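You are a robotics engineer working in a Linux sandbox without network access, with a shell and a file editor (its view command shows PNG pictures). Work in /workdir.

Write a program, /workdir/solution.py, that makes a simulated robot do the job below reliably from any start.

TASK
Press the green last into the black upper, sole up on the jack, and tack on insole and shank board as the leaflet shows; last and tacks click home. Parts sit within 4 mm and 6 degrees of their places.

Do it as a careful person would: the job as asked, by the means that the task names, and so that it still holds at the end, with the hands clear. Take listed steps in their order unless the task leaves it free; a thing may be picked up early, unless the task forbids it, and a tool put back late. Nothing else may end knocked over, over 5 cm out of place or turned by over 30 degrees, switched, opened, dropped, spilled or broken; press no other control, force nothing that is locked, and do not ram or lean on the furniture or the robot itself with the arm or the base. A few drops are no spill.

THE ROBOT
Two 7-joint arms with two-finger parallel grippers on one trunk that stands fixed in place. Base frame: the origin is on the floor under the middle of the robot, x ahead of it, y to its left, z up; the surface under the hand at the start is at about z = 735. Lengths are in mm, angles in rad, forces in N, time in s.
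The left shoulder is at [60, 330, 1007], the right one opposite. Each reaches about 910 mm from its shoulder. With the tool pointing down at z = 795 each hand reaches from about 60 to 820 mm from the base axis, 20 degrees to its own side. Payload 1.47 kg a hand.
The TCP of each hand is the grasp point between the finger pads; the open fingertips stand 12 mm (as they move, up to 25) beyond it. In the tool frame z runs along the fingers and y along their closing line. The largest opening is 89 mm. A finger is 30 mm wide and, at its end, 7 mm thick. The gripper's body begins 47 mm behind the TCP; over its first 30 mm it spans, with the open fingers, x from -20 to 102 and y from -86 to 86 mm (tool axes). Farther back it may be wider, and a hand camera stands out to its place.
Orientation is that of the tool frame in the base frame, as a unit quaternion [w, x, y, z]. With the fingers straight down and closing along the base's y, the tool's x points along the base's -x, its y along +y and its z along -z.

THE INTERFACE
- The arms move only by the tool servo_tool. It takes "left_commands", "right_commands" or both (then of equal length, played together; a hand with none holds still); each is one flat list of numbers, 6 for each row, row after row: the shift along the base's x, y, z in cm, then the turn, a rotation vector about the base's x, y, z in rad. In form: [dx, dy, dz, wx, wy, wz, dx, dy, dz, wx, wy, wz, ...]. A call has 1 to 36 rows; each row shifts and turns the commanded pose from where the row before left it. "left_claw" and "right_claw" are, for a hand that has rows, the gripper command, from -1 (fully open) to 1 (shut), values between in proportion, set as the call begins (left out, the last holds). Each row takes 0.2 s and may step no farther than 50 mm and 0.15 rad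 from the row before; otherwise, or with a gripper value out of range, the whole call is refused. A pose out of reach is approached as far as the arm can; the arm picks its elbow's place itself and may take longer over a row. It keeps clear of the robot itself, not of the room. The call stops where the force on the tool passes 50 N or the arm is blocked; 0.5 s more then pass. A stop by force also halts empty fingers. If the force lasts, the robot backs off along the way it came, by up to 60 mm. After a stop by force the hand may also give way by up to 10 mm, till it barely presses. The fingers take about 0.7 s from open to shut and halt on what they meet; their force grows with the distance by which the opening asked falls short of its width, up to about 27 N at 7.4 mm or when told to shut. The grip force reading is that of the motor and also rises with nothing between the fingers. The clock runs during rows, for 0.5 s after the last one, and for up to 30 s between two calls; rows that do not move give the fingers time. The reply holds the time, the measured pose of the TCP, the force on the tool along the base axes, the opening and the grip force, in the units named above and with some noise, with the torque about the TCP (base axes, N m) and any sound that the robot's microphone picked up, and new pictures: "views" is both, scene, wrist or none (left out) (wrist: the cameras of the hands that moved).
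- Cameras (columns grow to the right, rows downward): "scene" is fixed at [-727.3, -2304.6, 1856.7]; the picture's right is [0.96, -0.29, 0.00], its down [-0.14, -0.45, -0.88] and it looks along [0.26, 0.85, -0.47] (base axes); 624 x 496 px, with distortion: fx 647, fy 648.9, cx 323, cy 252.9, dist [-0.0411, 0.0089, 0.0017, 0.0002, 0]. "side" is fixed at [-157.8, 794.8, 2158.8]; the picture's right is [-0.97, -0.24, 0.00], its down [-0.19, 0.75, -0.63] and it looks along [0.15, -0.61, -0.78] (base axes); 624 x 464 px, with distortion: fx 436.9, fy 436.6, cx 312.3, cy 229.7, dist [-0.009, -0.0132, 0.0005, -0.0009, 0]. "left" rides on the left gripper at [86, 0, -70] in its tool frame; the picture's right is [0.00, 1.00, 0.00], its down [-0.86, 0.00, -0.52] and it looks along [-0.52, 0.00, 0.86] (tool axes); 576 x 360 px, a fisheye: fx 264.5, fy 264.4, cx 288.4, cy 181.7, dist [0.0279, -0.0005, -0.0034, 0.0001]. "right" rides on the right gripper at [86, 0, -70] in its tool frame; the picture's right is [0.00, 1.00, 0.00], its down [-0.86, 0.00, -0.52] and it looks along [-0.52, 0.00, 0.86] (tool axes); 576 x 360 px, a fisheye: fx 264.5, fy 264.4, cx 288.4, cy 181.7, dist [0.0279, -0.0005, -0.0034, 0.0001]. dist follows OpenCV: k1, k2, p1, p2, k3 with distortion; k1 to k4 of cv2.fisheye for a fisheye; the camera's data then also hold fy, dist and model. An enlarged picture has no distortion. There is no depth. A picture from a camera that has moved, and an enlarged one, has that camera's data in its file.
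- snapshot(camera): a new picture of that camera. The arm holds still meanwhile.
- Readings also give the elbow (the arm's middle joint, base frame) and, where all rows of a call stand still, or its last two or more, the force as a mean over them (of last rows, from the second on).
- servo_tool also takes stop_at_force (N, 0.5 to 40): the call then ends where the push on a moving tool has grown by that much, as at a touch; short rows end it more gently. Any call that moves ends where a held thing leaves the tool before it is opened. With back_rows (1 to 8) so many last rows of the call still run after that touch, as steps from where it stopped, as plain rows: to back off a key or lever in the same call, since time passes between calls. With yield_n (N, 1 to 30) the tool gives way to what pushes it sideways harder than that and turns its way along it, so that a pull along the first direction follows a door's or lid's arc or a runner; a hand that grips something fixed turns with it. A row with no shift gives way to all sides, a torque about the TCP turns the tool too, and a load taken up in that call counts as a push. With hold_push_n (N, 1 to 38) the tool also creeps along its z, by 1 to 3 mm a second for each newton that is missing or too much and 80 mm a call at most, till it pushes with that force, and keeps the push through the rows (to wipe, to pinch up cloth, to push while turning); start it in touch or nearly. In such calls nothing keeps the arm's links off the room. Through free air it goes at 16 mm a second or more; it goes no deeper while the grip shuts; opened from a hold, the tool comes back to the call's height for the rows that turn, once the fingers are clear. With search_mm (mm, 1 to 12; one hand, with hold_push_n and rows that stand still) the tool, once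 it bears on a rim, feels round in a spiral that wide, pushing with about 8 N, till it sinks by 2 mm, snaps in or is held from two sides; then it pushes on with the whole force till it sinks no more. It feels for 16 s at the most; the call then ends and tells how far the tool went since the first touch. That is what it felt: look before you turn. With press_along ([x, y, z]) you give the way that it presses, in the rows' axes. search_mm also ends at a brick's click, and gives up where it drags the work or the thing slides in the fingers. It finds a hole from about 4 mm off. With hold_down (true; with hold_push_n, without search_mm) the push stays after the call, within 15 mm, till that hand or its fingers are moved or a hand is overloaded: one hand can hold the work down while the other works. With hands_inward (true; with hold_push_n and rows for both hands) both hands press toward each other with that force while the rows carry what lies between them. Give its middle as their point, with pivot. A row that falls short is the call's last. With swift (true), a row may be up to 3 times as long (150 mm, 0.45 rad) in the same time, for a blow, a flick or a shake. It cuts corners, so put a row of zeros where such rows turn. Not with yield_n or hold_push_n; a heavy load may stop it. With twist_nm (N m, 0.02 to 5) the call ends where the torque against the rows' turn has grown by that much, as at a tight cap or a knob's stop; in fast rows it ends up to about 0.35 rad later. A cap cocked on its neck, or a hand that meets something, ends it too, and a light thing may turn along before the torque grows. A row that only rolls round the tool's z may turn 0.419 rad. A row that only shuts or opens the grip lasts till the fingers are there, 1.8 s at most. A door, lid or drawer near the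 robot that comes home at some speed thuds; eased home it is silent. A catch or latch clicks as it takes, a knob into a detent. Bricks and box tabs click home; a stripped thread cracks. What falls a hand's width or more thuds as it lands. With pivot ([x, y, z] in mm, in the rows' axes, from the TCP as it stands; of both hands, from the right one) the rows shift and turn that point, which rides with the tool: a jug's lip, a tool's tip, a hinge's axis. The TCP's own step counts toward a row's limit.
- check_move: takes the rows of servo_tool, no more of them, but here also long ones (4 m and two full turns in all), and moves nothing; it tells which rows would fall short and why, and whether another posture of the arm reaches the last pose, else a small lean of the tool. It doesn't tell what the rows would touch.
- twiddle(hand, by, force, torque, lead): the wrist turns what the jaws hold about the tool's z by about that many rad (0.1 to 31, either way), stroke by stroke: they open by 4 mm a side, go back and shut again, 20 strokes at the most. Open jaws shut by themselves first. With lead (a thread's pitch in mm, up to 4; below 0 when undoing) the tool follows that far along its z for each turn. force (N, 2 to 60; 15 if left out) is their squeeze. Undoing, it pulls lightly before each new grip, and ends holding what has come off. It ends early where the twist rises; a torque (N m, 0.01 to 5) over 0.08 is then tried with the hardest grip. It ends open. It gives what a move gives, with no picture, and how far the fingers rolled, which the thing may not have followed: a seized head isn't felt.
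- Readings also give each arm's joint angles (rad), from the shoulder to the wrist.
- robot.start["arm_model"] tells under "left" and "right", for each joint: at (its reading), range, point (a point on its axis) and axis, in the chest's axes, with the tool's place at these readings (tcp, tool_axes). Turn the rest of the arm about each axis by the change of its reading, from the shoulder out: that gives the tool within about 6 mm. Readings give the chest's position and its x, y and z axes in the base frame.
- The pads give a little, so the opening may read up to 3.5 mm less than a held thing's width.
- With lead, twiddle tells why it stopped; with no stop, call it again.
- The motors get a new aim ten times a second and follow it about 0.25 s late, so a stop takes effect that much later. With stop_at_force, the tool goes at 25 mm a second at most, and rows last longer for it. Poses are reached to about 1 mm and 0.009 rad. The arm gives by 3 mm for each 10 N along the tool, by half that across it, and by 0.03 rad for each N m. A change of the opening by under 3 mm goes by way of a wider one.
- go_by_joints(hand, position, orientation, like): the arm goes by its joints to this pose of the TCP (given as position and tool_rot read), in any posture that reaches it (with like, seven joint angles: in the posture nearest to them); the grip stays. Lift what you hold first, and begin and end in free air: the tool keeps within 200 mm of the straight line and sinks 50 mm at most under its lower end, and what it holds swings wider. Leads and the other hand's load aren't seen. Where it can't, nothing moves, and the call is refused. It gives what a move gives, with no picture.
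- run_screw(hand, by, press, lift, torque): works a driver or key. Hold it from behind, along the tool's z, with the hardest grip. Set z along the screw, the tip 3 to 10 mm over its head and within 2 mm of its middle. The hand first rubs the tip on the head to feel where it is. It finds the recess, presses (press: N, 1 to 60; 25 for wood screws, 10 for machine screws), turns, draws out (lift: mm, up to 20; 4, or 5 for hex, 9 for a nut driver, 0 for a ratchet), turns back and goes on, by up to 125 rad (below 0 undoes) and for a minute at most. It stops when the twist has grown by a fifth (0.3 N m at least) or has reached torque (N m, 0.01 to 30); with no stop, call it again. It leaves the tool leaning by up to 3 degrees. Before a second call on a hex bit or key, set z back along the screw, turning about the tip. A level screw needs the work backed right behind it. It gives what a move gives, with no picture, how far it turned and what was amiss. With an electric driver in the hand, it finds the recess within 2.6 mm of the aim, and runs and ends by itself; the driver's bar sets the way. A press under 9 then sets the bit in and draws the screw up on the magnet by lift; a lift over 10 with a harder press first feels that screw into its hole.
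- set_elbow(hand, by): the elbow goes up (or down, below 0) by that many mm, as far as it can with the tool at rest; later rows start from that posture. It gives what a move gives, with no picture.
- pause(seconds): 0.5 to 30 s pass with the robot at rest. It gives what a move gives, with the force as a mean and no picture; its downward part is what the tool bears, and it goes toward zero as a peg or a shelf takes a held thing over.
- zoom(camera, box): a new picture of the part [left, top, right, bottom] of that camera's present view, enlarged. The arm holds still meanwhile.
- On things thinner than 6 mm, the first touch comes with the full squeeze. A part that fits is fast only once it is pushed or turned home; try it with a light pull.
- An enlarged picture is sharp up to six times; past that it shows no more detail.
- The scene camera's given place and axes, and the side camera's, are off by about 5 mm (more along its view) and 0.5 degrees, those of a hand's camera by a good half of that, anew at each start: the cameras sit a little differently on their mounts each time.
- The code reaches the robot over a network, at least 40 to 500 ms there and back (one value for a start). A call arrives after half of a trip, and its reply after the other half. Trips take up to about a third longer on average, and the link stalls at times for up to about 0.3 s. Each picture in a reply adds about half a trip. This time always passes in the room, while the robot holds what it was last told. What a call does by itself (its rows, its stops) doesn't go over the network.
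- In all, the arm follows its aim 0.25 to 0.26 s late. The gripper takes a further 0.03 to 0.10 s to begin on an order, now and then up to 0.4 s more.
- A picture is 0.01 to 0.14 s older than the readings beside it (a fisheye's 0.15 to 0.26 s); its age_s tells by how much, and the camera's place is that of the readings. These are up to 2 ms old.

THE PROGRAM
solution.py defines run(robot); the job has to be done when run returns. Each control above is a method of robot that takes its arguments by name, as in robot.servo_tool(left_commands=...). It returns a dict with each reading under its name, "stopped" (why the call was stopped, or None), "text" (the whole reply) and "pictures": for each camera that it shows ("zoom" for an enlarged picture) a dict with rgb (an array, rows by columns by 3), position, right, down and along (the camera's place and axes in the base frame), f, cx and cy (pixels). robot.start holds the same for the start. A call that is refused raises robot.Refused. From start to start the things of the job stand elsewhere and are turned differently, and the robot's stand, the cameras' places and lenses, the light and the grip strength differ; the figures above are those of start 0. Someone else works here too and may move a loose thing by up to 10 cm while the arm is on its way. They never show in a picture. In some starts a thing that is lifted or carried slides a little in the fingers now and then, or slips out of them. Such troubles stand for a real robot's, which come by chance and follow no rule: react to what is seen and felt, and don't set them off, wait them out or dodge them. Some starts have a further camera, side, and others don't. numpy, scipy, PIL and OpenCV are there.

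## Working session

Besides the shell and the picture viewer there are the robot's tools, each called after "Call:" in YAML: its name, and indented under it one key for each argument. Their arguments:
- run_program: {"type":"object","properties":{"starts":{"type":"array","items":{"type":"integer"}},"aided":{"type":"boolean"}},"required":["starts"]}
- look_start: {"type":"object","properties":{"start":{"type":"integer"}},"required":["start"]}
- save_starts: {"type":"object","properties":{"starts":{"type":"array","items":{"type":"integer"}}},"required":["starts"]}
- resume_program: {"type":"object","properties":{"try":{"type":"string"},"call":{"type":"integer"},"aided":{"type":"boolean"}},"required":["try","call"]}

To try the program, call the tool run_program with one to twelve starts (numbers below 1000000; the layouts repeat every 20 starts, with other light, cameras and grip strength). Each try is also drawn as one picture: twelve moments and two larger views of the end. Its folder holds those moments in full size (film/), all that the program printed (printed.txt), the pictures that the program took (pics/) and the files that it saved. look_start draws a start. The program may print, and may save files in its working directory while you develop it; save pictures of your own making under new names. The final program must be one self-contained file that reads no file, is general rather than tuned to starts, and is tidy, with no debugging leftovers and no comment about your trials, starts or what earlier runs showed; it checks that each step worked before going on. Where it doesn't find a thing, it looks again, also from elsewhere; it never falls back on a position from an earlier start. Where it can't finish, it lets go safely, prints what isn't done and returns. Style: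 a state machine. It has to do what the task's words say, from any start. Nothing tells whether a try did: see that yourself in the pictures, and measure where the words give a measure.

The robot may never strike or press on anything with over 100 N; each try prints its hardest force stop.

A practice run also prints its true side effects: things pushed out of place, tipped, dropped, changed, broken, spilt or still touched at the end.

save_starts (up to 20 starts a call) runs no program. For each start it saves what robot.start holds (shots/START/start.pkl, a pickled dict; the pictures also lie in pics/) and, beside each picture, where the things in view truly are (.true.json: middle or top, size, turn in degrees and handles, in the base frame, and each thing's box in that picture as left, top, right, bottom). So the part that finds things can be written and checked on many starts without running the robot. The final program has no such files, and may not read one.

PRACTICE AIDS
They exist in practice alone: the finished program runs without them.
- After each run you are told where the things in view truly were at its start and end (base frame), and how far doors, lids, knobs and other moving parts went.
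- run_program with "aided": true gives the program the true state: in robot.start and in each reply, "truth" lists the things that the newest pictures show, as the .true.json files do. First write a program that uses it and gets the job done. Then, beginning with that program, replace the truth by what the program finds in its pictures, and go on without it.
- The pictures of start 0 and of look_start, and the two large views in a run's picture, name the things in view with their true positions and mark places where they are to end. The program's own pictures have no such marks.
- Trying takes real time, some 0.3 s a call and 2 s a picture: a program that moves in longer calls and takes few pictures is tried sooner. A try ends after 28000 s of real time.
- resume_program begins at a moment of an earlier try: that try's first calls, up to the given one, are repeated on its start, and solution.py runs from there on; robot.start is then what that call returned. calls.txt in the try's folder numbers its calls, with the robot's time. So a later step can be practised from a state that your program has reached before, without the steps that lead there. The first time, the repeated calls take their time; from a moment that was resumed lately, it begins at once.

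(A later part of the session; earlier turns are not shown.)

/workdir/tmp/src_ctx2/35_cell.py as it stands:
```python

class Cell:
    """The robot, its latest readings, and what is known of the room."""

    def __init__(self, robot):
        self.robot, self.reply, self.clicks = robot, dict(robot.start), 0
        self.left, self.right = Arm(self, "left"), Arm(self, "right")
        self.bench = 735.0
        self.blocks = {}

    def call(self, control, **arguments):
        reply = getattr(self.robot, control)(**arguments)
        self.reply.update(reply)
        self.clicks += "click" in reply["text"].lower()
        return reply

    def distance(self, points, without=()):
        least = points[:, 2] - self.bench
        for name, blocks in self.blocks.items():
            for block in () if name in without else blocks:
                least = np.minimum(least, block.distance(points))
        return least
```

```bash
cd /workdir && cat src/30_arm.py src/35_cell.py src/38_grips.py
```

```text
# ---------------------------------------------------------------- the arms


class Trouble(Exception):
    """A step did not go as it should; the state machine decides what to do about it."""


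class Refusal(Trouble):
    """The robot would not make a move."""


class Arm:
    REST = np.array([0, 0, 0, 1.5, 0, 1.2, 0])

    def __init__(self, cell, name):
        self.cell, self.name = cell, name
        start = cell.robot.start
        model = start["arm_model"][name]
        chest = Pose(start["chest position"], np.transpose(start["chest axes"]))
        self.zero, (self.low, self.high) = np.array(model["at"]), np.transpose(model["range"])
        self.pivots, self.axes = chest @ model["point"], unit(np.array(model["axis"]) @ chest.R.T)
        self.tool = chest @ Pose(model["tcp"], Rotation.from_matrix(np.transpose(model["tool_axes"])).as_matrix())
        self.cross = np.array([np.cross(np.eye(3), a) for a in self.axes])
        self.side = 1 if name == "left" else -1
        self.lens = start["pictures"].get(name)
        self.mount = Pose()
        self.grip, self.asked = None, OPEN

    def reading(self, key):
        return np.array(self.cell.reply[f"{self.name}_{key}"], float)

    @property
    def pose(self):
        return Pose(self.reading("position"), Rotation.from_quat(np.roll(self.reading("tool_rot"), -1)).as_matrix())

    @property
    def joints(self):
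        return self.reading("joint angles")

    @property
    def gap(self):
        return float(self.reading("finger_gap"))

    @property
    def other(self):
        return self.cell.left if self is self.cell.right else self.cell.right

    # -- kinematics

    def forward(self, joints):
        by = (joints - self.zero)[:, None, None]
        turns = np.eye(3) + np.sin(by) * self.cross + (1 - np.cos(by)) * self.cross @ self.cross
        R, t, pivots, axes = np.eye(3), np.zeros(3), np.zeros((7, 3)), np.zeros((7, 3))
        for i in range(7):
            pivots[i], axes[i] = R @ self.pivots[i] + t, R @ self.axes[i]
            R = R @ turns[i]
            t = pivots[i] - R @ self.pivots[i]
        return Pose(R @ self.tool.p + t, R @ self.tool.R), pivots, axes

    def inverse(self, goal, joints, settle=0):
        """Joint angles for a pose, found from the given ones; for some steps they are drawn toward a tidy posture."""
        for step in range(settle + 20):
            pose, pivots, axes = self.forward(joints)
            miss = np.r_[(goal.p - pose.p) / 300, rotvec(goal.R @ pose.R.T)]
            if step >= settle and np.abs(miss).max() < 2e-3:
                return joints
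            J = np.vstack([np.cross(axes, pose.p - pivots).T / 300, axes.T])
            inverse = J.T @ np.linalg.inv(J @ J.T + 1e-3 * np.eye(6))
            move = inverse @ miss
            if step < settle:
                pull = (self.REST - joints) * [0.3, 0.1, 0.5, 0, 0.15, 0.1, 0.1]
                move += pull - inverse @ J @ pull
            joints = np.clip(joints + move * min(1, 0.5 / np.abs(move).max()), self.low + 0.05, self.high - 0.05)
        return None

    def ease(self, joints):
        """How far (rad) a posture is from the joints' stops, a straight arm and a straight wrist."""
        return min((joints - self.low).min(), (self.high - joints).min(), joints[3] - 0.3, joints[5] - 0.15)

    def posture(self, goal):
        """An easy posture for the pose, elbow up, or None."""
        out = goal.p - 200 * goal.R[:, 2] - self.pivots[0]
        sign = self.axes[0][2]
        swing = np.arctan2(out[1], out[0])
        level = turn(Z, -np.degrees(swing)) @ goal.R
        for roll in (0.0, 1.0):
            seed = self.REST + [sign * swing, 0, 0, 0.5, roll * sign * np.sign(level[1, 2]) * 1.4, 0, 0]
            tool = self.forward(seed)[0]
            about = rotvec(goal.R @ tool.R.T) @ self.forward(seed)[2][6]
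            seed[6] = np.clip(about, -2.8, 2.8)
            joints = self.inverse(goal, seed, settle=14)
            if joints is not None and self.ease(joints) > 0.12:
                return joints
        return None

    def follow(self, poses, joints):
        """The postures along a line of poses, or None where the arm cannot follow it with ease."""
        path = []
        for pose in poses:
            joints = self.inverse(pose, joints)
            if joints is None or self.ease(joints) < 0.04:
                return None
            path.append(joints)
        return path

    # -- clearance

    def links(self, joints):
        """Balls (middles, radii) that stand for the arm from the shoulder to the gripper's body."""
        pose, pivots, _ = self.forward(joints)
        spine = [pivots[1], pivots[3], pivots[4], pivots[6], pose.p - 125 * pose.R[:, 2]]
        middles = np.concatenate([np.linspace(a, b, n) for a, b, n in zip(spine, spine[1:], (5, 8, 3, 2))])
        return middles, np.r_[np.full(5, 70), np.linspace(70, 55, 8), np.full(3, 52), 48, 45]

    def clearance(self, joints):
        """The least distance from the arm, the hand and its load to the room and the other arm."""
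        pose = self.forward(joints)[0]
        points = pose @ self.skin(3)
        middles, radii = self.links(joints)
        everything, size = np.vstack([points, middles]), np.r_[np.zeros(len(points)), radii]
        theirs, their_size = self.other.balls()
        apart = cdist(everything, theirs) - their_size - size[:, None]
        return float(min((self.cell.distance(everything) - size).min(), apart.min()))

    def skin(self, every):
        """Some of the points on the hand and on what it holds, in the tool frame."""
        points = hand_points(int(self.gap))[::every]
        return np.vstack([points, self.grip.held @ self.grip.part.points]) if self.grip else points

    def balls(self):
        middles, radii = self.links(self.joints)
        points = self.pose @ self.skin(4)[::3]
        return np.vstack([middles, points]), np.r_[radii, np.full(len(points), 8.0)]

    # -- motion

    def line(self, goal, start=None, step=40.0, swing=0.13):
        start = start or self.pose
        shift, about = goal.p - start.p, rotvec(goal.R @ start.R.T)
        count = int(np.ceil(max(np.linalg.norm(shift) / step, np.linalg.norm(about) / swing, 1)))
        shares = np.arange(1, count + 1) / count
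        if count > 3:
            shares = np.cumsum(np.r_[0.3, 0.7, np.ones(count - 2), 0.7, 0.3]) / count
        return [start.nudged(s * np.r_[shift, about]) for s in shares]

    def play(self, poses, **options):
        """Sends the poses as rows. Returns why the arm was stopped, or None."""
        rows = [np.r_[(b.p - a.p) / 10, rotvec(b.R @ a.R.T)] for a, b in zip([self.pose] + poses, poses)]
        for i in range(0, len(rows), 36):
            reply = self.cell.call("servo_tool", **{f"{self.name}_commands": np.ravel(rows[i:i + 36]).tolist()}, **options)
            if reply["stopped"]:
                return reply["stopped"]
        return None

    def glide(self, goal, step=40.0, swing=0.13):
        """A straight move through free air."""
        stopped = self.play(self.line(goal, step=step, swing=swing))
        if stopped or self.pose.off(goal)[0] > 8:
            raise Trouble(f"the {self.name} arm did not get where it should ({stopped})")

    def feel(self, goal, force, step=5.0):
        """A slow straight move that ends at a touch. Returns whether it did."""
        stopped = self.play(self.line(goal, step=step), stop_at_force=force)
        if self.grip and not self.holds():
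            raise Trouble(f"the {self.grip.part.name} has left the {self.name} hand")
        if not stopped and self.pose.off(goal)[0] > 3:  # it still pushes, with too little force for a stop
            self.play([self.pose.shifted(self.pose.p - goal.p)])
            return True
        return stopped is not None

    def trim(self, goal):
        """Takes out the millimetre by which a move falls short."""
        if max(self.pose.off(goal)) > 3:
            self.glide(goal, step=8, swing=0.04)
        for _ in range(3):
            far, turned = self.pose.off(goal)
            if far < 0.55 and turned < 0.4:
                break
            self.play([self.pose.nudged(0.6 * np.r_[goal.p - self.pose.p, rotvec(goal.R @ self.pose.R.T)])])

    def rise(self, by, step=20.0):
        """Goes straight up; at the end of its reach the arm draws in as well."""
        goal = self.pose.shifted(by * Z)
        if by > 35 and not self.follow([goal], self.joints):
            goal = goal.shifted(by / 2 * unit((self.pivots[0] - goal.p) * [1, 1, 0]))
        self.glide(goal, step=step)

    def claw(self, gap):
        """Opens or shuts the fingers to this gap; 0 is the full squeeze."""
        gap = min(float(gap), OPEN)
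        if gap != self.asked:
            self.asked = gap
            self.cell.call("servo_tool", **{f"{self.name}_commands": [0.0] * 6, f"{self.name}_claw": 1 - 2 * gap / OPEN})

    def holds(self):
        return self.gap > self.asked + 2.5

    def take(self, part, pose, gap, source=None):
        """Shuts the fingers on a part that has this pose."""
        self.claw(gap)
        if not self.holds():
            raise Trouble(f"the {self.name} hand did not get hold of the {part.name}")
        self.grip = Grip(part, self.pose.inv @ pose, source or pose)

    def release(self, gap):
        self.grip = None
        self.claw(gap)

    def set_down(self, lowest, gap):
        if self.feel(lowest, 2, step=4):
            self.rise(0.5)
        self.release(gap)
        self.rise(90)

    def withdraw(self):
        """Lets go and backs out along the fingers, if they may be close to something."""
        self.release(max(self.gap, self.asked) + 12)
        if self.clearance(self.joints) < 30:
            self.glide(self.pose @ Pose(-80 * Z), step=20)

    def press(self, goal, clicks):
        """Pushes toward the goal, harder each time, till so many things have clicked home."""
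        for force in (5, 10, 16, 24):
            if self.cell.clicks >= clicks or not self.feel(goal, force, step=3 if force > 5 else 5):
                break

    def route(self, goal, joints, margin):
        """Postures from here to the goal whose straight connections keep clear: direct, or by way of drawn-back ones."""
        here = self.joints
        least = min(margin, self.clearance(here) - 1, self.clearance(joints) - 1)

        def free(a, b):
            count = int(np.abs(b - a).max() / 0.09) + 2
            floor = min(self.forward(a)[0].p[2], self.forward(b)[0].p[2]) - 45
            return all(self.forward(q)[0].p[2] > floor and self.clearance(q) > least for q in np.linspace(a, b, count))

        def drawn_back(pose, start):
            shifts = 60 * Z, [-30, 0, 130], [-80, 0, 200], -80 * pose.R[:, 2], [0, 110 * self.side, 60]
            postures = (self.inverse(pose.shifted(shift), start) for shift in shifts)
            return [start] + [q for q in postures if q is not None and free(start, q)]

        if free(here, joints):
            return [joints]
        outs, ins, home = drawn_back(self.pose, here), drawn_back(goal, joints), self.posture(self.home)
        chains = itertools.chain(
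            ([a, b] for a, b in itertools.product(outs, ins) if free(a, b)),
            ([a, home, b] for a in outs if free(a, home) for b in ins if free(home, b)))
        chain = next(chains, None)
        return chain and [q for q in chain if q is not here and q is not joints] + [joints]

    def travel(self, goal, joints=None):
        """A long move, by the joints, that keeps clear of the room and the other arm."""
        joints = self.posture(goal) if joints is None else joints
        route = joints is not None and (self.route(goal, joints, 20) or self.route(goal, joints, 8))
        if not route:
            raise Trouble(f"the {self.name} arm has no way to {np.round(goal.p)}")
        for q in route:
            self.leap(q, goal if q is joints else None)

    def leap(self, joints, pose=None, splits=2):
        """One move by the joints, or several shorter ones if the robot finds no way for it."""
        pose = pose or self.forward(joints)[0]
        try:
            reply = self.cell.call("go_by_joints", hand=self.name, position=pose.p.tolist(), like=joints.tolist(),
                                   orientation=np.roll(Rotation.from_matrix(pose.R).as_quat(), 1).tolist())
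        except Refusal:
            if not splits:
                raise
            self.leap((self.joints + joints) / 2, None, splits - 1)
            self.leap(joints, pose, splits - 1)
        else:
            if reply["stopped"] or self.pose.off(pose)[0] > 10:
                raise Trouble(f"the {self.name} arm was stopped on its way ({reply['stopped']})")

    def sweep(self, goal, joints):
        """Poses along the straight line to the goal, which turn as the hand would on its way to this posture."""
        count = int(max(self.pose.off(goal)[0] / 25, np.abs(joints - self.joints).sum() / 0.13)) + 2
        places, postures = np.linspace(self.pose.p, goal.p, count), np.linspace(self.joints, joints, count)
        return [Pose(p, self.forward(q)[0].R) for p, q in zip(places[1:-1], postures[1:-1])] + [goal]

    def carry(self, goal, joints=None):
        """A long move with a load: straight and smooth if that is free, else by the joints."""
        joints = self.posture(goal) if joints is None else joints
        for poses in [self.line(goal, step=25, swing=0.1)] + ([] if joints is None else [self.sweep(goal, joints)]):
            path = self.follow(poses, self.joints)
            room = path and self.ease(path[-1]) > 0.12 and [self.clearance(q) for q in [self.joints] + path]
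            if room and min(room) > min(20.0, room[0] - 1, room[-1] - 1):
                stopped = self.play(poses)
                if stopped:
                    raise Trouble(f"the {self.name} arm was stopped on its way ({stopped})")
                break
        if max(self.pose.off(goal)) > 6:
            self.travel(goal, joints)

    def reaches(self, goal, margin=-np.inf):
        """The posture for a pose, if the arm can take it up with this much room round it; else None."""
        joints = self.posture(goal)
        return joints if joints is not None and self.clearance(joints) > margin else None

    @property
    def home(self):
        return Pose([360, 1.15 * self.pivots[0][1], 1060], DOWNWARD)

    def park(self):
        if self.pose.off(self.home)[0] > 20:
            if not self.other.grip and not self.route(self.home, self.posture(self.home), 20):
                with contextlib.suppress(Trouble):
                    self.other.travel(self.other.home)
            self.travel(self.home)

    # -- the hand's camera

    def picture(self, target, radius):
        """An enlarged picture of a ball round the target."""
        if not self.cell.still:
            self.cell.call("pause", seconds=0.5)
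        self.lens = self.lens or self.cell.call("snapshot", camera=self.name)["pictures"][self.name]
        whole = View(self.lens, self.pose @ CAMERA, self.mount)
        half = int(np.clip(radius * whole.scale(target), 24, 175))
        u, v = (int(c) for c in np.clip(whole.project(target), half, np.array(whole.rgb.shape[1::-1]) - half))
        reply = self.cell.call("zoom", camera=self.name, box=[u - half, v - half, u + half, v + half])
        hands = [self.pose @ solid for solid in in_the_way(self.gap)]
        hands += [self.other.pose @ solid for solid in hand_solids(self.other.gap)]
        return View(reply["pictures"]["zoom"], self.pose @ CAMERA, self.mount, hands)

    def aim(self, target, distance, directions, rolls=(0, 45, -45, 90, -90, 135, -135, 180)):
        """Brings the camera so far from the target, in the first of the directions that can be taken up.

        A direction is a tilt from straight above and the azimuth toward which it tilts. Returns whether it could.
        """
        for (tilt, azimuth), roll in itertools.product(directions, rolls):
            R = turn(turn(Z, azimuth) @ Y, tilt) @ turn(Z, roll) @ DOWNWARD @ turn(Y, CAMERA_TILT)
            pose = Pose(target - R @ (CAMERA.p + distance * CAMERA.R[:, 2]), R)
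            joints = self.reaches(pose, 22.0)
            if joints is not None and self.route(pose, joints, 20.0):
                with contextlib.suppress(Refusal):
                    self.travel(pose, joints)
                    return True
        return False

    def beside(self, tilt):
        """Directions from the arm's own side, with about this tilt."""
        return [(tilt + by, azimuth * self.side) for azimuth in (90, 120, 150) for by in (0, -12, 12) if tilt + by < 85]

    def look(self, target, radius, distance, *choices):
        """One picture for each list of directions from which the camera can see the target; at least one."""
        views = [self.picture(target, radius) for directions in choices if self.aim(target, distance, directions)]
        if not views:
            raise Trouble(f"the {self.name} camera cannot get a view of {np.round(target)}")
        return views


class Cell:
    """The robot, its latest readings, what is known of the room, and how many things have clicked home and stayed."""

    def __init__(self, robot):
        self.robot, self.reply = robot, dict(robot.start)
        self.clicks, self.still = 0, True
        self.left, self.right = Arm(self, "left"), Arm(self, "right")
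        self.arms = self.left, self.right
        self.blocks = {"mast": [Block(Pose(), (-145, -85), (-30, 30), (0, 1600))]}

    def call(self, control, **arguments):
        try:
            reply = getattr(self.robot, control)(**arguments)
        except self.robot.Refused as refusal:
            raise Refusal(f"{control} was refused: {refusal}") from refusal
        self.reply.update(reply)
        self.still = control in ("pause", "zoom", "snapshot")
        sounds = " ".join(line for line in reply["text"].splitlines() if line.startswith("heard"))
        self.clicks += sounds.count("snap") + sounds.count("click") - sounds.count("pop")
        return reply

    def distance(self, points, without=()):
        blocks = [block for name, group in self.blocks.items() if name not in without for block in group]
        return np.min([block.distance(points) for block in blocks], axis=0)

    def nearer(self, point):
        """Both arms, the one on the point's side first."""
        return self.arms if point[1] > 60 else self.arms[::-1]


# ---------------------------------------------------------------- ways to get at a tack

Grip = collections.namedtuple("Grip", "part held source")  # the part's pose in the tool frame, and where it was taken
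Way = collections.namedtuple("Way", "cost tool opening width ready")  # from a ready grip the tack can be driven


def stands(tack):
    return tack.R[2, 0] < -0.9


def lying_grip(tack, floor, twist, lean, along, lift):
    """A grip on a lying tack: the tool's pose, the width between its pads, and how high their edge passes the head.

    The pads are twisted from the tack's length and lean onto one corner, which is lifted so far off the floor.
    The head's middle is so far along them.
    """
    R, reach = turn(Z, heading(-tack.R[:, 0]) + twist) @ turn(Y, lean) @ DOWNWARD, tip_reach(2 * FLANGE)
    middle = np.r_[(tack @ SPOOL.middle)[:2], floor + FLANGE]
    edge = FLANGE + (15 * abs(R[2, 0]) + along * R[2, 0] + lift - FLANGE) / -R[2, 2]
    tool = Pose(middle - R @ [along, 0, reach + edge - FLANGE], R)
    x, y, z = (tool.inv @ tack @ Tack.points).T
    y = np.r_[0, y[(np.abs(x) < 17) & (z < reach + 4)]]
    return tool @ Pose((y.max() + y.min()) / 2 * Y), np.ptp(y), edge


def tack_ways(tack, floor):
    """The grips on a tack that stands in its block or lies on a floor of this height. Ready ones come first."""
    if stands(tack):
        for yaw in (0, 45, -45, 90, -90):
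            yield Way(abs(yaw) / 90, Pose(tack.p + (2.5 + tip_reach(2 * FLANGE)) * Z, turn(Z, yaw) @ DOWNWARD), 26, 12, True)
        return
    if abs(tack.R[2, 0]) < 0.17:
        yield from (Way(0, lying_grip(tack, floor, 0, 0, -9.4, 0.5)[0], opening, 12, True) for opening in (25, 20))
    for twist, lean, along, lift in itertools.product(
            range(0, 360, 10), (0, -12, 12, -22, 22, -33), (0, 5, -5, 9, -9, 12.5, -12.5), (0.5, 2.5, 4.5, 6.5)):
        tool, width, edge = lying_grip(tack, floor, twist, lean, along, lift)
        askew = abs((twist + 90) % 180 - 90)
        cost = (np.interp(askew, (0, 30, 60, 90), (0, 2, 3, 2)) + abs(lean) / 30 + abs(along) / 30
                + np.interp(edge, (2.5, 5, 7), (0, 1.5, 5)) * np.interp(askew, (0, 90), (1, 0.3)))
        if edge < 7:
            yield from (Way(cost + (12 - spare) / 12, tool, width + spare, width, False) for spare in (12, 6))


def pin_down(held, azimuth):
    """The turn of the tool that points a held tack's pin down, with the hand's camera toward this azimuth."""
    R = frame(-Z, X) @ held.R.T
    return turn(Z, azimuth - heading(R @ (CAMERA.p - held.p))) @ R
```

```bash
cd /workdir && cat src/22b_obstacles.py src/23_parts.py src/25_hand.py; cat dev/drops.py; cat dev/fake.py
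```

```text
# ---------------------------------------------------------------- obstacles


class Block:
    """A box in the room. Its back may lean: the front face then slopes away by so much per mm of height."""

    def __init__(self, pose, x, y, z, lean=0.0):
        self.inv, self.lean = pose.inv, lean
        self.low, self.high = np.array([x, y, z], float).T

    def distance(self, points):
        q = self.inv @ points
        out = np.maximum(self.low - q, q - self.high)
        if self.lean:
            slope = (self.low[0] + self.lean * (q[:, 2] - self.low[2]) - q[:, 0]) / np.hypot(1, self.lean)
            out[:, 0] = np.maximum(out[:, 0], slope)
        return np.linalg.norm(np.maximum(out, 0), axis=1) + np.minimum(out.max(1), 0)

    def shades(self, point):
        """Whether a point is under the block or behind it."""
        behind, left, _ = self.inv @ point - self.low
        return behind > 0 and -behind / 2 < left < self.high[1] - self.low[1] + behind / 2


class Prism:
    """Whatever stands, up to some height, on the marked cells of a square grid round the pose."""

    def __init__(self, pose, marked, grain, height):
        self.inv, self.grain, self.height = pose.inv, grain, height
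        self.field = grain * (ndimage.distance_transform_edt(~marked) - ndimage.distance_transform_edt(marked))

    def distance(self, points):
        q, half = self.inv @ points, len(self.field) // 2
        cells = np.clip(q[:, :2] / self.grain, -half, half)
        aside = ndimage.map_coordinates(self.field, cells.T + half, order=1, mode="nearest")
        out = np.c_[aside + np.linalg.norm(q[:, :2] - cells * self.grain, axis=1), q[:, 2] - self.height]
        return np.linalg.norm(np.maximum(out, 0), axis=1) + np.minimum(out.max(1), 0)

# ---------------------------------------------------------------- the parts

BENCH = 735.0
RAILS = 14.0  # the height of the rails on which the sheets are laid out
THICK = 3.0
LEAN = 0.7  # of the leaflets, mm back for each mm up


def rectangle(x, y):
    return [(x[0], y[0]), (x[1], y[0]), (x[1], y[1]), (x[0], y[1])]


class Sheet:
    """The insole or the shank board. Its frame is on the upper face, at the waist hole, with x to the toe."""

    GRIP = -53.0  # between two rails

    def __init__(self, name, colour, layer, holes, edges):
        self.name, self.holes, self.on_seat = name, np.outer(holes, X), Pose(layer * THICK * Z)
        x, left, right = np.array(edges, float).T
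        self.outline = np.r_[np.c_[x, left], np.c_[x, right][::-1]]
        self.pattern = Pattern(((colour,), 0, [self.outline]))
        self.points = np.c_[self.outline, np.zeros(len(self.outline))]
        left, right = (np.interp(self.GRIP - 15, x, side) for side in (left, right))
        self.width, self.centre = left - right, (left + right) / 2


HEEL, WAIST, TOE = -95.0, 0.0, 75.0
INSOLE = Sheet("insole", "white", 1, (WAIST, HEEL, TOE), [
    (-122, 5, -5), (-118, 14, -14), (-110, 21, -21), (-100, 25, -25), (-85, 26.5, -26), (-70, 27.5, -25.5),
    (-35, 28.5, -21), (-20, 30.5, -20.5), (0, 33.5, -24), (25, 38, -33.5), (45, 39.5, -39.5), (60, 37.5, -40),
    (80, 31.5, -35.5), (100, 21.5, -26), (115, 10.5, -15), (122, 2, -6)])
SHANK = Sheet("shank board", "red", 2, (WAIST, HEEL), [
    (-116, 4, -4), (-110, 16, -16), (-103, 21, -21), (-94, 23.3, -23.3), (10, 18, -18), (17.5, 12, -12)])


class Shoe:
    """The upper or the last. Its frame is that of its shape."""

    def __init__(self, name, paints, solid, ankle, sole):
        self.name, self.paints, self.solid = name, paints, solid
        self.points = solid.corners[::3].reshape(-1, 3)
        self.pattern = Pattern((paints, 30, [np.r_[solid.corners[:, 1, :2], solid.corners[::-1, -2, :2]]]))
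        ends = [Pose(R=turn(Z, end)) for end in (0, 180)]
        self.sole_grips = [Pose(sole, turn(Y, lean)) @ Pose(-20 * Z) @ end for end in ends for lean in (0, 12, 24, 36, -15)]
        self.other_grips = [grip @ end for end in ends for grip in (
            ankle @ Pose(R=DOWNWARD), Pose([24, 10, 32], turn(X, 90)), Pose([24, -14, 32], turn(X, -90)))]

    def resting(self, place, yaw, roll):
        """Its pose on the bench; the roll is 0 with the sole up and 180 with the sole down."""
        R = turn(Z, yaw) @ turn(X, roll) @ DOWNWARD
        middle = R @ self.solid.middle
        return Pose([place[0] - middle[0], place[1] - middle[1], BENCH - (self.points @ R[2]).min()], R)

    def blocks(self, pose):
        layers = [self.points[(low < self.points[:, 2]) & (self.points[:, 2] < high)] for low, high in ((-9, 45), (30, 65), (50, 99))]
        return [Block(pose, *np.transpose([points.min(0), points.max(0)])) for points in layers]


# A shoe is taken by the ankle or across the instep to be turned over, and by the sole to be put on the jack.
# On the heavy last the fingers lean, so that their lower corners pinch it over its centre of mass.
UPPER = Shoe("upper", ("black", "dark"), UPPER_SHAPE, ankle=Pose([-35, -2, 62]), sole=(-15, -3, 25))
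LAST = Shoe("last", ("green",), LAST_SHAPE, ankle=Pose([-27, 0, 61], turn(Y, 12)), sole=(-24, -1, 21.5))

LAST_HOLES = np.array([[WAIST, 0, -2.3], [HEEL, 0, 0.4], [TOE, 0, -0.4]])  # in the frame of the insole's underside

# The jack's frame is under the middle of its plate, with x from the heel cup to the toe pad.
PLATE = 12.0
CUP = [(-45, 39), (-90, 39), (-116, 28), (-127, 11), (-127, -11), (-116, -28), (-90, -39), (-45, -39)]
JACK = Pattern(
    (("steel", "orange"), PLATE, [rectangle((-138, 138), (-54, 54))]),
    (("orange",), 77, [rectangle((72, 91), (-25, 25)),
                       CUP + [(-45, -26), (-85, -26), (-103, -14), (-103, 14), (-85, 26), (-45, 26)]]))
SHOE_ON_JACK = Pose([4, 0.5, 124], DOWNWARD)
SEAT_ON_JACK = Pose([7, 1, 125.4])


def jack_blocks(jack):
    cup = cv2.fillPoly(np.zeros((301, 301), np.uint8), [np.array(CUP)[:, ::-1] + 150], 1)
    return {"plate": [Block(jack, (-138, 138), (-54, 54), (0, PLATE))],
            "jack": [Block(jack, (70, 93), (-26, 26), (0, 81)), Prism(jack, cv2.dilate(cup, disc(1)) > 0, 1.0, 78)]}


# A tack's frame is under its head, with x along the pin.
HEAD, PIN, FLANGE = 16.2, 16.6, 6.05
SPOOL = lathe((-HEAD, -15.6, -14, -13.2, -3, -2.2, 0), (5.4, FLANGE, FLANGE, 4.9, 4.9, FLANGE, FLANGE))


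class Tack:
    """One of the three tacks, by the hole that it goes into."""

    points = np.vstack([SPOOL.corners[::5, ::2].reshape(-1, 3), np.outer(np.linspace(0, PIN, 6), X)])

    def __init__(self, name, x, sheets):
        self.name, self.hole = name, np.array([x, 0, sheets * THICK])


TACKS = (Tack("waist tack", WAIST, 2), Tack("heel tack", HEEL, 2), Tack("toe tack", TOE, 1))


# ---------------------------------------------------------------- the gripper

OPEN = 89.0
CAMERA_TILT = 31.15
CAMERA = Pose([86, 0, -69], turn(Y, -CAMERA_TILT) @ turn(Z, 90))


def box(x, y, z):
    return np.array(list(itertools.product(x, y, z)), float)


def tip_reach(gap):
    """How far the fingertips stand beyond the TCP: the fingers swing forward on their links as they close."""
    return float(np.sqrt(55**2 - (gap / 2 - 9) ** 2) - 29.7)


def hand_solids(gap):
    """The gripper as boxes in the tool frame."""
    tip, half = tip_reach(gap), gap / 2
    solids = [box((-22, 22), (-52, 52), (-80, -47)), box((-40, 40), (-52, 52), (-150, -80))]
    for s in (1, -1):
        solids += [box((-15.5, 15.5), (s * half, s * (half + 7)), (tip - 40, tip)),
                   box((-10, 10), (s * half, s * (half + 13)), (tip - 42, tip - 8)),
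                   box((-13, 13), (s * half, s * (half + 27)), (tip - 58, tip - 36)),
                   np.vstack([box((-13, 13), (s * half, s * (half + 36)), (tip - 50,)),
                              box((-13, 13), (s * 15, s * 62), (-80,))])]
    return solids + [box((-58, -30), (-20, 20), (-125, -72)), box((74, 108), (-16, 16), (-98, -60)),
                     np.vstack([box((74, 88), (-8, 8), (-86,)), box((25, 42), (-8, 8), (-125,))])]


def in_the_way(gap):
    """What the hand's own camera sees of it: the fingers and the front of the body."""
    return hand_solids(gap)[2:10] + [box((-20, 48), (-75, 75), (-47,))]


def surface_points(solids, spacing=9.0):
    """Points along all lines between the corners of each solid."""
    points = []
    for corners in solids:
        for a, b in itertools.combinations(corners, 2):
            points.append(np.linspace(a, b, int(np.linalg.norm(b - a) / spacing) + 2))
    points = np.concatenate(points)
    return points[np.unique(np.round(points / 3), axis=0, return_index=True)[1]]


@functools.lru_cache(maxsize=None)
def hand_points(gap):
    return surface_points(hand_solids(gap))

# ---- practice drops
_play=Arm.play; _plan=None; _rng=None
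def _dropping(self,poses,**o):
    global _plan,_rng
    job=_job[0]
    if self.grip and _plan is None:
        _rng=np.random.default_rng(int(abs(self.cell.robot.start['left_position'][0])*10)+SEED); _plan=[] if job.jack.p[0]>600 and SPARE0 else choose_drops(_rng)
        _log('practice drops',_plan)
    hit=[d for d in _plan or [] if self.grip and d[0]==self.grip.part.name and d[1]==_tag[0] and len(poses)>d[3]]
    if not hit or o: return _play(self,poses,**o)
    _plan.remove(hit[0]); k=max(1,int(hit[0][2]*len(poses)))
    _play(self,poses[:k])
    rows=[np.r_[(b.p-a.p)/10,rotvec(b.R@a.R.T)]*.5 for a,b in zip(poses[k-1:],poses[k:k+2])]+[np.zeros(6)]*5
    self.cell.call('servo_tool',**{self.name+'_commands':np.ravel(rows).tolist(),self.name+'_claw':-1})
    self.cell.call('pause',seconds=1)
    self.cell.call('servo_tool',**{self.name+'_commands':[0.]*6,self.name+'_claw':1-2*self.asked/OPEN})
    job.troubles[job.part]-=.9
    return 'practice drop at %s'%self.pose.p.round()
Arm.play=_dropping
# offline: restore a Job from a snapshot with a kinematic fake robot
exec(open('/workdir/dev/base.py').read())
import zlib,re
_d=open('/workdir/dev/dbg.py').read()
exec(_d[_d.index('def _dec'):_d.index('def _wrap')])
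class Fake:
    class Refused(Exception): pass
    def __init__(s,start): s.start=load('/workdir/shots/%d/start.pkl'%(start%20)); s.verbose=False
    def put(s,arm,q,pose=None):
        P=pose or arm.forward(q)[0]
        r={arm.name+'_position':P.p,arm.name+'_tool_rot':np.roll(Rotation.from_matrix(P.R).as_quat(),1),arm.name+'_joint angles':q,'stopped':None,'text':''}
        s.cell.reply.update(r); return r
    def go_by_joints(s,hand,position,orientation,like):
        if s.verbose: print('  go',hand,np.round(position),np.round(like,2))
        return s.put(getattr(s.cell,hand),np.array(like),Pose(position,qR(orientation)))
    def pause(s,seconds): return {'stopped':None,'text':''}
    def servo_tool(s,**k):
        for arm in s.cell.arms:
            if arm.name+'_commands' in k:
                P,q=arm.pose,arm.joints
                for row in np.reshape(k[arm.name+'_commands'],(-1,6)):
                    P=P.nudged(np.r_[row[:3]*10,row[3:]]); q2=arm.inverse(P,q)
                    if q2 is None: print('  servo cannot follow',P.p); break
                    q=q2
                r=s.put(arm,q,P)
                if arm.name+'_claw' in k: r[arm.name+'_finger_gap']=(1-k[arm.name+'_claw'])*OPEN/2
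        return r
def restore(run,n,start='*'):
    f=glob.glob('/workdir/runs/%03d_start%s/s%04d.bin'%(run,start,n))[0]
    rb=Fake(int(re.search(r'start(\d+)',f).group(1))); job=Job(rb); rb.cell=job.cell
    st=_dec(pickle.loads(zlib.decompress(open(f,'rb').read())),job)
    for k in('todo','uncalibrated','rounds','heads','seen','jack','seat','tack'): setattr(job,k,st.get(k,0))
    job.blocks.update(st['blocks']); job.blocks.pop('trunk',0); job.blocks.update(jack_blocks(job.jack))
    for a,(m,g,k) in zip(job.cell.arms,st['arms']):
        a.mount,a.grip,a.asked=m,g,k; rb.put(a,a.posture(a.home),a.home)
    for a,e in zip(job.cell.arms,st.get('readings',[])):
        rb.put(a,e[0],e[1]); job.cell.reply[a.name+'_finger_gap']=e[2]
    P=Plan.__new__(Plan); P.middle=np.array([560,0,BENCH]); P.grain=4.; P.points=level_grid(P.middle,620,4.); P.mat=np.unpackbits(st['mat'])[:311*311].reshape(311,311)>0
    job.plan=P
    return job
def why(arm,q):
    pose=arm.forward(q)[0]; pts=pose@arm.skin(3); m,r=arm.links(q)
    E,S=np.vstack([pts,m]),np.r_[np.zeros(len(pts)),r]; out={}
    for k,g in arm.cell.blocks.items():
        d=np.min([b.distance(E) for b in g],axis=0)-S if g else np.array([999]); i=d.argmin(); out[getattr(k,'name',k)]=(round(d.min()),'hand' if i<len(pts) else i-len(pts))
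    T,TS=arm.other.balls(); d=cdist(E,T)-TS-S[:,None]; i,j=np.unravel_index(d.argmin(),d.shape); out['other']=(round(d.min()),'hand' if i<len(pts) else i-len(pts),j)
    return {k:v for k,v in out.items() if v[0]<40}
```

```bash
cd /workdir && cat dev/dbg.py | head -90; grep -l "practice drops" runs/0*/log.txt | wc -l; for f in runs/02[0-9]*/log.txt runs/030*/log.txt; do grep -H -i -E "left the|leaves|slid|slip|thud" $f | cut -c1-200; done | head -60
```

```text
# ---- development only
import os as _os, pickle as _pk, traceback as _tb, time as _tm
np.set_printoptions(precision=1,suppress=True,linewidth=200)
import builtins as _b
def _log(*a):
    with open('log.txt','a') as f: _b.print(*a,file=f)
def print(*a):
    _log('>>',*a)
    if not str(a[0]).startswith('done:'): _b.print('[%d]'%_n[0],*a)
_n=[0]; _truth={}; _tag=['']; _job=[None]
_call=Cell.call; _wall={}; _t0=_tm.time()
def _logged(self,control,**a):
    _n[0]+=1
    t0=_tm.time(); s0=self.reply['time_s']
    try: r=_call(self,control,**a); _w=_wall.setdefault(control,[0,0,0]); _w[0]+=1; _w[1]+=_tm.time()-t0; _w[2]+=self.reply['time_s']-s0
    except Trouble as e: _n[0]-=1; _log('   [%d]'%_n[0],str(e)[:200],*([np.round(getattr(self,a['hand']).joints,2).tolist(),np.round(a['like'],2).tolist()] if 'like' in a else [])); raise
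    if r.get('truth') is not None and r.get('pictures'):
        seen={}
        for t in r['truth']: seen.setdefault(t['name'],[]).append(t)
        _truth.update(seen)
    snd=[l for l in r['text'].split('\n') if l.startswith('heard')]
    st=r['stopped'] or ''
    if 'as much as was asked' in st: st='touch %s'%[h.pose.p for h in self.arms if h.name+'_commands' in a][0]
    if st or snd: _log('   [%d]'%_n[0],st[:120],*snd)
    return r
Cell.call=_logged
_pic=Arm.picture
def _saved(self,*a,**k):
    v=_pic(self,*a,**k); v.n=_n[0]; v.tag=_tag[0]; v.arm=self.name
    v.tools={h.name:(h.pose.p,h.pose.R,h.gap) for h in(self,self.other)}; v.truth=dict(_truth)
    d=dict(v.__dict__); d['tones']=None; d['given']=(v.given.p,v.given.R); d['pose']=(v.pose.p,v.pose.R); d['rgb']=cv2.imencode('.png',v.rgb)[1]
    _pk.dump(d,open('v%04d.pkl'%_n[0],'wb')); return v
Arm.picture=_saved
def ps(P): return 'None' if P is None else '%s r%s'%(P.p.round(1),np.degrees(rotvec(P.R)).round(1))
def psu(P): return '%s r%s'%(P.p.round(1),np.degrees(rotvec(P.R@DOWNWARD)).round(1))
def tr(*names):
    for n in names:
        for t in _truth.get(n,[]): _log('   truth',n,t['centre'],t['yaw'],t['tilt'])
_NAMES={'upper':'moulded upper','last':'tack-holed last','insole':'punched insole','shank board':'shank board'}
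def _spy(name,fmt):
    f=globals()[name]
    def g(*a,**k):
        r=f(*a,**k); s=fmt(r,*a)
        if s: _log('   [%d] %s'%(_n[0],name),s)
        return r
    globals()[name]=g
_spy('fit_shape',lambda r,s,*a: None if s is SPOOL else '%.2f mid %s %s'%(r[0],r[1]@s.middle,(ps if r[1].R[2,2]>-.5 else psu)(r[1])))
_spy('fit_holes',lambda r,s,*a: 'n%d %s miss %s'%(len(s),ps(r),r and np.abs(hole_misses(s,r)).reshape(-1,2).max(1)))
_spy('fit_mount',lambda r,s,*a: 'n%s %s miss %.2f'%([len(x) for x in s],ps(r[0]),r[1]))
_spy('fit_tack',lambda r,*a: 'None' if r is None else 'head %s az %.0f el %.0f'%(r@SPOOL.middle,heading(r.R[:,0]),np.degrees(np.arcsin(r.R[2,0]))))
_spy('fit_held_tack',lambda r,v,t,*a: 'None' if r is None else 'tip %s in tool %s askew %.1f'%(t@r@(PIN*X),r@(PIN*X),angle(t.R@r.R[:,0],-Z)))
_spy('triangulate',lambda r,*a: str(r) if _tag[0]=='DRIVE_TACK' else None)
_take=Arm.take
def _took(self,*a):
    try: _take(self,*a)
    finally: _log('   [%d] take'%_n[0],self.name,self.pose.p,'gap %.1f asked %.1f'%(self.gap,self.asked))
Arm.take=_took
_carry=Arm.carry
def _carried(self,*a):
    n=_n[0]; _carry(self,*a)
    if _tag[0] in('DRIVE_TACK','MOVE_TACK','TURN_SHOE','SEAT_SHOE'): _log('   [%d] carried in %d calls'%(_n[0],_n[0]-n),np.round(self.joints,1).tolist(),'room %.0f'%self.clearance(self.joints))
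Arm.carry=_carried
def _enc(o):
    if isinstance(o,(Pose,Block,Prism,Plan,View)): return ('obj',type(o).__name__,{k:_enc(v) for k,v in o.__dict__.items() if k!='tones'})
    if isinstance(o,(Shoe,Sheet,Tack)): return ('part',o.name)
    if isinstance(o,Arm): return ('arm',o.name)
    if isinstance(o,Grip): return ('grip',[_enc(x) for x in o])
    if isinstance(o,dict): return ('dict',[(_enc(k),_enc(v)) for k,v in o.items()])
    if isinstance(o,(list,tuple)): return ('list',[_enc(x) for x in o])
    return ('raw',o)
def _dec(e,job):
    if e[0]=='obj':
        C=globals()[e[1]]; o=C.__new__(C); o.__dict__.update({k:_dec(v,job) for k,v in e[2].items()}); o.tones=None; return o
    if e[0]=='part': return [p for p in(STRAYS,UPPER,LAST,INSOLE,SHANK,*TACKS) if p.name==e[1]][0]
    if e[0]=='arm': return getattr(job,e[1])
    if e[0]=='grip': return Grip(*[_dec(x,job) for x in e[1]])
    if e[0]=='dict': return {_dec(k,job):_dec(v,job) for k,v in e[1]}
    if e[0]=='list': return [_dec(x,job) for x in e[1]]
    return e[1]
def _wrap(name):
    f=getattr(Job,name.lower())
    def g(self):
        _tag[0]=name; _job[0]=self
        if name!='NEXT': _log('%d t%.0f %s'%(_n[0],self.cell.reply['time_s'],name),self.part.name if self.part else '')
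        if name!='NEXT' and _n[0] and not _os.path.exists('s%04d.bin'%_n[0]):
            st={k:getattr(self,k) for k in('todo','uncalibrated','rounds','heads','seen','jack','seat','tack')}
            st['blocks']={k:v for k,v in self.blocks.items() if k not in('jack','plate')}
            st['arms']=[(a.mount,a.grip,a.asked) for a in self.cell.arms]; st['state']=name; st['heard']=self.cell.clicks; st['readings']=[(a.joints,a.pose,a.gap) for a in self.cell.arms]
18
runs/023_start9/log.txt:   [136] stopped in row 9 (left hand): the held thing left the tool; the commanded pose is now the measured one
runs/023_start9/log.txt:>> TURN_SHOE: the left arm did not get where it should (stopped in row 9 (left hand): the held thing left the tool; the commanded pose is now the measured one)
runs/025_start1/log.txt:   [185] stopped in row 8 (left hand): the held thing left the tool; the commanded pose is now the measured one
runs/025_start1/log.txt:>> PICK_SHOE: the left arm did not get where it should (stopped in row 8 (left hand): the held thing left the tool; the commanded pose is now the measured one)
runs/025_start1/log.txt:   [569] stopped in row 1 (right hand): the held thing left the tool; the commanded pose is now the measured one
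runs/025_start1/log.txt:>> PICK_TACK: the right arm did not get where it should (stopped in row 1 (right hand): the held thing left the tool; the commanded pose is now the measured one)
runs/025_start11/log.txt:   [306] stopped in row 1 (right hand): the held thing left the tool; the commanded pose is now the measured one
runs/025_start11/log.txt:>> MOVE_TACK: the right arm did not get where it should (stopped in row 1 (right hand): the held thing left the tool; the commanded pose is now the measured one)
runs/025_start11/log.txt:   [420] stopped (right hand): the held thing left the tool; the commanded pose is now the measured one heard: thud
runs/025_start11/log.txt:>> DRIVE_TACK: the right arm was stopped on its way (stopped (right hand): the held thing left the tool; the commanded pose is now the measured one)
runs/025_start2/log.txt:   [293]  heard: thud
runs/025_start2/log.txt:   [294] stopped (right hand): the held thing left the tool; the commanded pose is now the measured one
runs/025_start2/log.txt:>> DRIVE_TACK: the right arm was stopped on its way (stopped (right hand): the held thing left the tool; the commanded pose is now the measured one)
runs/027_start14/log.txt:   [135] stopped in row 18 (left hand): the held thing left the tool; the commanded pose is now the measured one heard: thud
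runs/027_start14/log.txt:>> TURN_SHOE: the left arm was stopped on its way (stopped in row 18 (left hand): the held thing left the tool; the commanded pose is now the measured one)
runs/027_start19/log.txt:   [255] stopped in row 3 (right hand): the held thing left the tool; the commanded pose is now the measured one
runs/027_start19/log.txt:>> PICK_SHEET: the right arm did not get where it should (stopped in row 3 (right hand): the held thing left the tool; the commanded pose is now the measured one)
runs/028_start1/log.txt:   [201]  heard: thud
runs/028_start11/log.txt:   [101]  heard: thud
runs/028_start17/log.txt:   [204]  heard: thud, thud
runs/028_start2/log.txt:   [101]  heard: thud
runs/028_start2/log.txt:   [208]  heard: thud, thud, thud
runs/028_start3/log.txt:   [102]  heard: thud
runs/028_start8/log.txt:   [105]  heard: thud, thud
runs/028_start9/log.txt:   [199]  heard: thud
runs/029_start12/log.txt:   [254] stopped in row 1 (right hand): the held thing left the tool; the commanded pose is now the measured one
runs/030_start1/log.txt:   [284]  heard: thud
runs/030_start11/log.txt:   [102]  heard: thud
runs/030_start17/log.txt:   [107]  heard: thud
runs/030_start17/log.txt:   [218]  heard: thud
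runs/030_start2/log.txt:   [85] stopped in row 8 (left hand): the held thing left the tool; the commanded pose is now the measured one
runs/030_start2/log.txt:>> PICK_SHOE: the left arm did not get where it should (stopped in row 8 (left hand): the held thing left the tool; the commanded pose is now the measured one)
runs/030_start2/log.txt:   [239]  heard: thud
runs/030_start7/log.txt:   [103]  heard: thud
runs/030_start8/log.txt:   [106]  heard: thud
runs/030_start8/log.txt:   [192]  heard: thud
runs/030_start9/log.txt:   [85] stopped in row 8 (left hand): the held thing left the tool; the commanded pose is now the measured one
runs/030_start9/log.txt:>> PICK_SHOE: the left arm did not get where it should (stopped in row 8 (left hand): the held thing left the tool; the commanded pose is now the measured one)
runs/030_start9/log.txt:   [181] stopped in row 8 (left hand): the held thing left the tool; the commanded pose is now the measured one heard: thud
runs/030_start9/log.txt:>> TURN_SHOE: the left arm was stopped on its way (stopped in row 8 (left hand): the held thing left the tool; the commanded pose is now the measured one)
runs/030_start9/log.txt:   [396]  heard: thud
```

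```bash
cd /workdir && cat dev/sum.py; ls runs | tail -40 | tr '\n' ' '; du -sh runs; df -h /workdir | tail -1; nproc
```

```text
# sum.py RUN : one short summary per start
import sys,glob,re
for d in sorted(glob.glob('/workdir/runs/%03d_start*'%int(sys.argv[1])),key=lambda s:int(s.split('start')[1])):
    try: L=open(d+'/log.txt').read().split('\n')
    except OSError: print(d,'no log'); continue
    st=[l for l in L if re.match(r'\d+ t\d+ ',l)]
    print('==',d.split('/')[-1],'done',sum('>> done' in l for l in L),'| last:',st[-1],'|',open(d+'/timing.txt').read()[:34] if glob.glob(d+'/timing.txt') else '')
    cur=''
    for l in L:
        if re.match(r'\d+ t\d+ ',l): cur=l
        if (l.startswith('>>') and 'done:' not in l[:9] and 'mm from' not in l) or 'pop' in l or 'thud' in l or 'refused' in l or 'left the' in l or 'Error' in l: print('   ',cur.split(' ')[0],l.strip()[:170])
025_start2 025_start3 025_start4 025_start5 025_start6 025_start7 025_start8 025_start9 026_start9 027_start0 027_start10 027_start12 027_start13 027_start14 027_start15 027_start16 027_start17 027_start18 027_start19 027_start4 027_start7 028_start0 028_start1 028_start11 028_start17 028_start2 028_start3 028_start8 028_start9 029_start12 030_start1 030_start11 030_start13 030_start17 030_start2 030_start3 030_start4 030_start7 030_start8 030_start9 4.1G	runs
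/dev/vda        252G  5.6G   76G   7% /
2
```

```bash
cd /workdir && for s in 1 13 2 9; do echo == $s; grep -n -A22 "practice drop at" runs/030_start$s/log.txt | tail -32 | cut -c1-190; done | head -120; ls runs/030_start1 | grep -v -E "^(v|s)[0-9]{4}" 
```

```text
== 1
71-   [238] take right [470.6 -71.2 770.8] gap 53.8 asked 47.8
72-   truth punched insole [522.0, -80.0, 750.0] -3.0 0
73-240 t582 LAY_SHEET insole
74-   [247] fit_holes n5 [559.9  56.6 877.6] r[ 0.1  0.2 -2.5] miss [0.  0.3 0.1 0.4 0.1]
75-   [253] fit_holes n5 [559.7  54.9 866.8] r[ 0.  -0.2  0.8] miss [0.  0.3 0.1 0.4 0.1]
76-256 t602 CHECK_SHEET insole
77-   [262] fit_holes n6 [559.2  55.5 862.9] r[ 0.  -0.1  0.9] miss [0.5 0.4 0.3 0.1 0.2 0.3]
78->> done: insole
79-   truth punched insole [560.0, 55.0, 861.0] 1.0 0
80-262 t608 PICK_SHEET shank board
81-   [270] fit_holes n4 [ 528.5 -165.4  751.6] r[ 0.  -0.   0.2] miss [0.  0.1 0.  0. ]
82-   [280] take right [ 476.2 -165.8  770.4] gap 44.3 asked 39.0
83-   truth shank board [479.0, -165.0, 750.0] 0.0 0
84-282 t650 LAY_SHEET shank board
85-   [284]  heard: thud
86:>> LAY_SHEET: the right arm was stopped on its way (practice drop at [497. -18. 934.])
87-286 t657 RECOVER shank board
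88-287 t658 PICK_SHEET shank board
89-   [316] fit_holes n4 [555.7 -23.6 744.7] r[-0.   1.1  0.4] miss [0.1 0.1 0.2 0. ]
90-   [318]  heard: pop
91-   [319] stopped in row 4 (right hand): the force on the tool passed its limit at 58 N (the readings are from after the stop); th
92-   truth shank board [506.0, -24.0, 744.0] 0.0 22
93->> PICK_SHEET: the right arm did not get where it should (stopped in row 4 (right hand): the force on the tool passed its limit at 58 N (the readings are from after the stop); the command
94-319 t730 RECOVER shank board
95-321 t734 PICK_SHEET shank board
96-   [350] fit_holes n4 [555.7 -24.3 745.4] r[-0.   0.9  0.3] miss [0.6 0.2 0.1 0.2]
97-   [353] stopped in row 4 (right hand): the force on the tool passed its limit at 70 N (the readings are from after the stop); th
98-   truth shank board [506.0, -24.0, 744.0] 0.0 22
99->> PICK_SHEET: the right arm did not get where it should (stopped in row 4 (right hand): the force on the tool passed its limit at 70 N (the readings are from after the stop); the command
100-353 t802 RECOVER shank board
101-353 t802 GIVE_UP shank board
102->> not done: shank board, waist tack, heel tack, toe tack
== 13
61:>> LAY_SHEET: the right arm was stopped on its way (practice drop at [356. 131. 928.])
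62-199 t490 RECOVER insole
63-200 t491 PICK_SHEET insole
64-   [229] fit_holes n6 [405.3  78.8 750.9] r[-0.   0.   6.3] miss [0.  0.  0.  0.  0.1 0. ]
65-   [231]  heard: pop
66-   [232] stopped in row 4 (right hand): the force on the tool passed its limit at 74 N (the readings are from after the stop); th
67-   truth punched insole [405.0, 79.0, 750.0] 6.0 178
68->> PICK_SHEET: the right arm did not get where it should (stopped in row 4 (right hand): the force on the tool passed its limit at 74 N (the readings are from after the stop); the command
69-232 t560 RECOVER insole
70-234 t564 PICK_SHEET insole
71-   [263] fit_holes n6 [405.2  78.7 750.9] r[-0.   0.1  6.4] miss [0.3 0.4 0.2 0.1 0.2 0.1]
72-   [266] stopped in row 4 (right hand): the force on the tool passed its limit at 74 N (the readings are from after the stop); th
73-   truth punched insole [405.0, 79.0, 750.0] 6.0 178
74->> PICK_SHEET: the right arm did not get where it should (stopped in row 4 (right hand): the force on the tool passed its limit at 74 N (the readings are from after the stop); the command
75-266 t635 RECOVER insole
76-266 t635 GIVE_UP insole
77->> not done: insole, shank board, waist tack, heel tack, toe tack
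== 2
74:>> LAY_SHEET: the right arm was stopped on its way (practice drop at [355. 110. 932.])
75-241 t596 RECOVER insole
76-242 t597 PICK_SHEET insole
77-   [270] fit_holes n6 [388.1  43.3 751.6] r[ 0.   0.1 -1.5] miss [0.1 0.1 0.3 0.1 0.2 0.1]
78-   [273]  heard: pop
79-   truth punched insole [388.0, 44.0, 750.0] -1.0 180
80->> PICK_SHEET: the right arm did not get where it should (None)
81-273 t664 RECOVER insole
82->> RECOVER: the right arm did not get where it should (None)
83-275 t667 RECOVER insole
84-275 t667 GIVE_UP insole
85->> not done: insole, shank board, waist tack, heel tack, toe tack
== 9
89-300 t686 RECOVER insole
90-301 t687 PICK_SHEET insole
91-   [329] fit_holes n6 [438.7  27.4 750.8] r[-0.  -0.  -4.8] miss [0.2 0.5 0.1 0.1 0.1 0.3]
92-   [339] take right [385.5  33.2 768.2] gap 53.9 asked 47.8
93-   truth punched insole [439.0, 27.0, 750.0] -5.0 0
94-341 t758 LAY_SHEET insole
95-   [349] fit_holes n5 [462.3 152.1 880.5] r[ 0.1 -0.6 -3.1] miss [0.  0.2 0.  0.1 0.2]
96-   [357] fit_holes n4 [461.2 155.4 866.3] r[-0.4 -0.4  0.7] miss [0.1 0.1 0.2 0.1]
97-   [364] fit_holes n4 [461.1 155.8 867.1] r[ 0.2 -0.3  0.6] miss [0.1 0.1 0.  0.1]
98-367 t780 CHECK_SHEET insole
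99-   [374] fit_holes n6 [461.  155.4 862.6] r[ 0.  -0.3  0.3] miss [0.3 0.1 0.1 0.  0.2 0.1]
100->> done: insole
101-   truth punched insole [461.0, 155.0, 861.0] 0.0 0
102-374 t790 PICK_SHEET shank board
103-   [382] fit_holes n4 [440.1 -62.4 751.8] r[-0.   0.1  0.9] miss [0.2 0.1 0.1 0.1]
104-   [392] take right [386.6 -63.2 770.3] gap 44.5 asked 39.0
105-   truth shank board [391.0, -63.0, 750.0] 1.0 0
106-394 t828 LAY_SHEET shank board
107-   [396]  heard: thud
108:>> LAY_SHEET: the right arm was stopped on its way (practice drop at [401. 109. 931.])
109-398 t834 RECOVER shank board
110-399 t835 PICK_SHEET shank board
111-   [428] fit_holes n4 [451.2  86.  747.6] r[ 0.   0.4 -1. ] miss [0.2 0.1 0.1 0.1]
112-   [431]  heard: pop
113-   truth shank board [401.0, 87.0, 746.0] -1.0 10
114->> PICK_SHEET: the right arm was stopped on its way (None)
115-431 t896 RECOVER shank board
116-   [432]  heard: snap
117->> RECOVER: the right arm did not get where it should (None)
118-433 t899 RECOVER shank board
119-433 t899 GIVE_UP shank board
120->> not done: shank board, waist tack, heel tack, toe tack
calls.txt
film
film.png
log.txt
pics
printed.txt
solution.py
timing.txt
```

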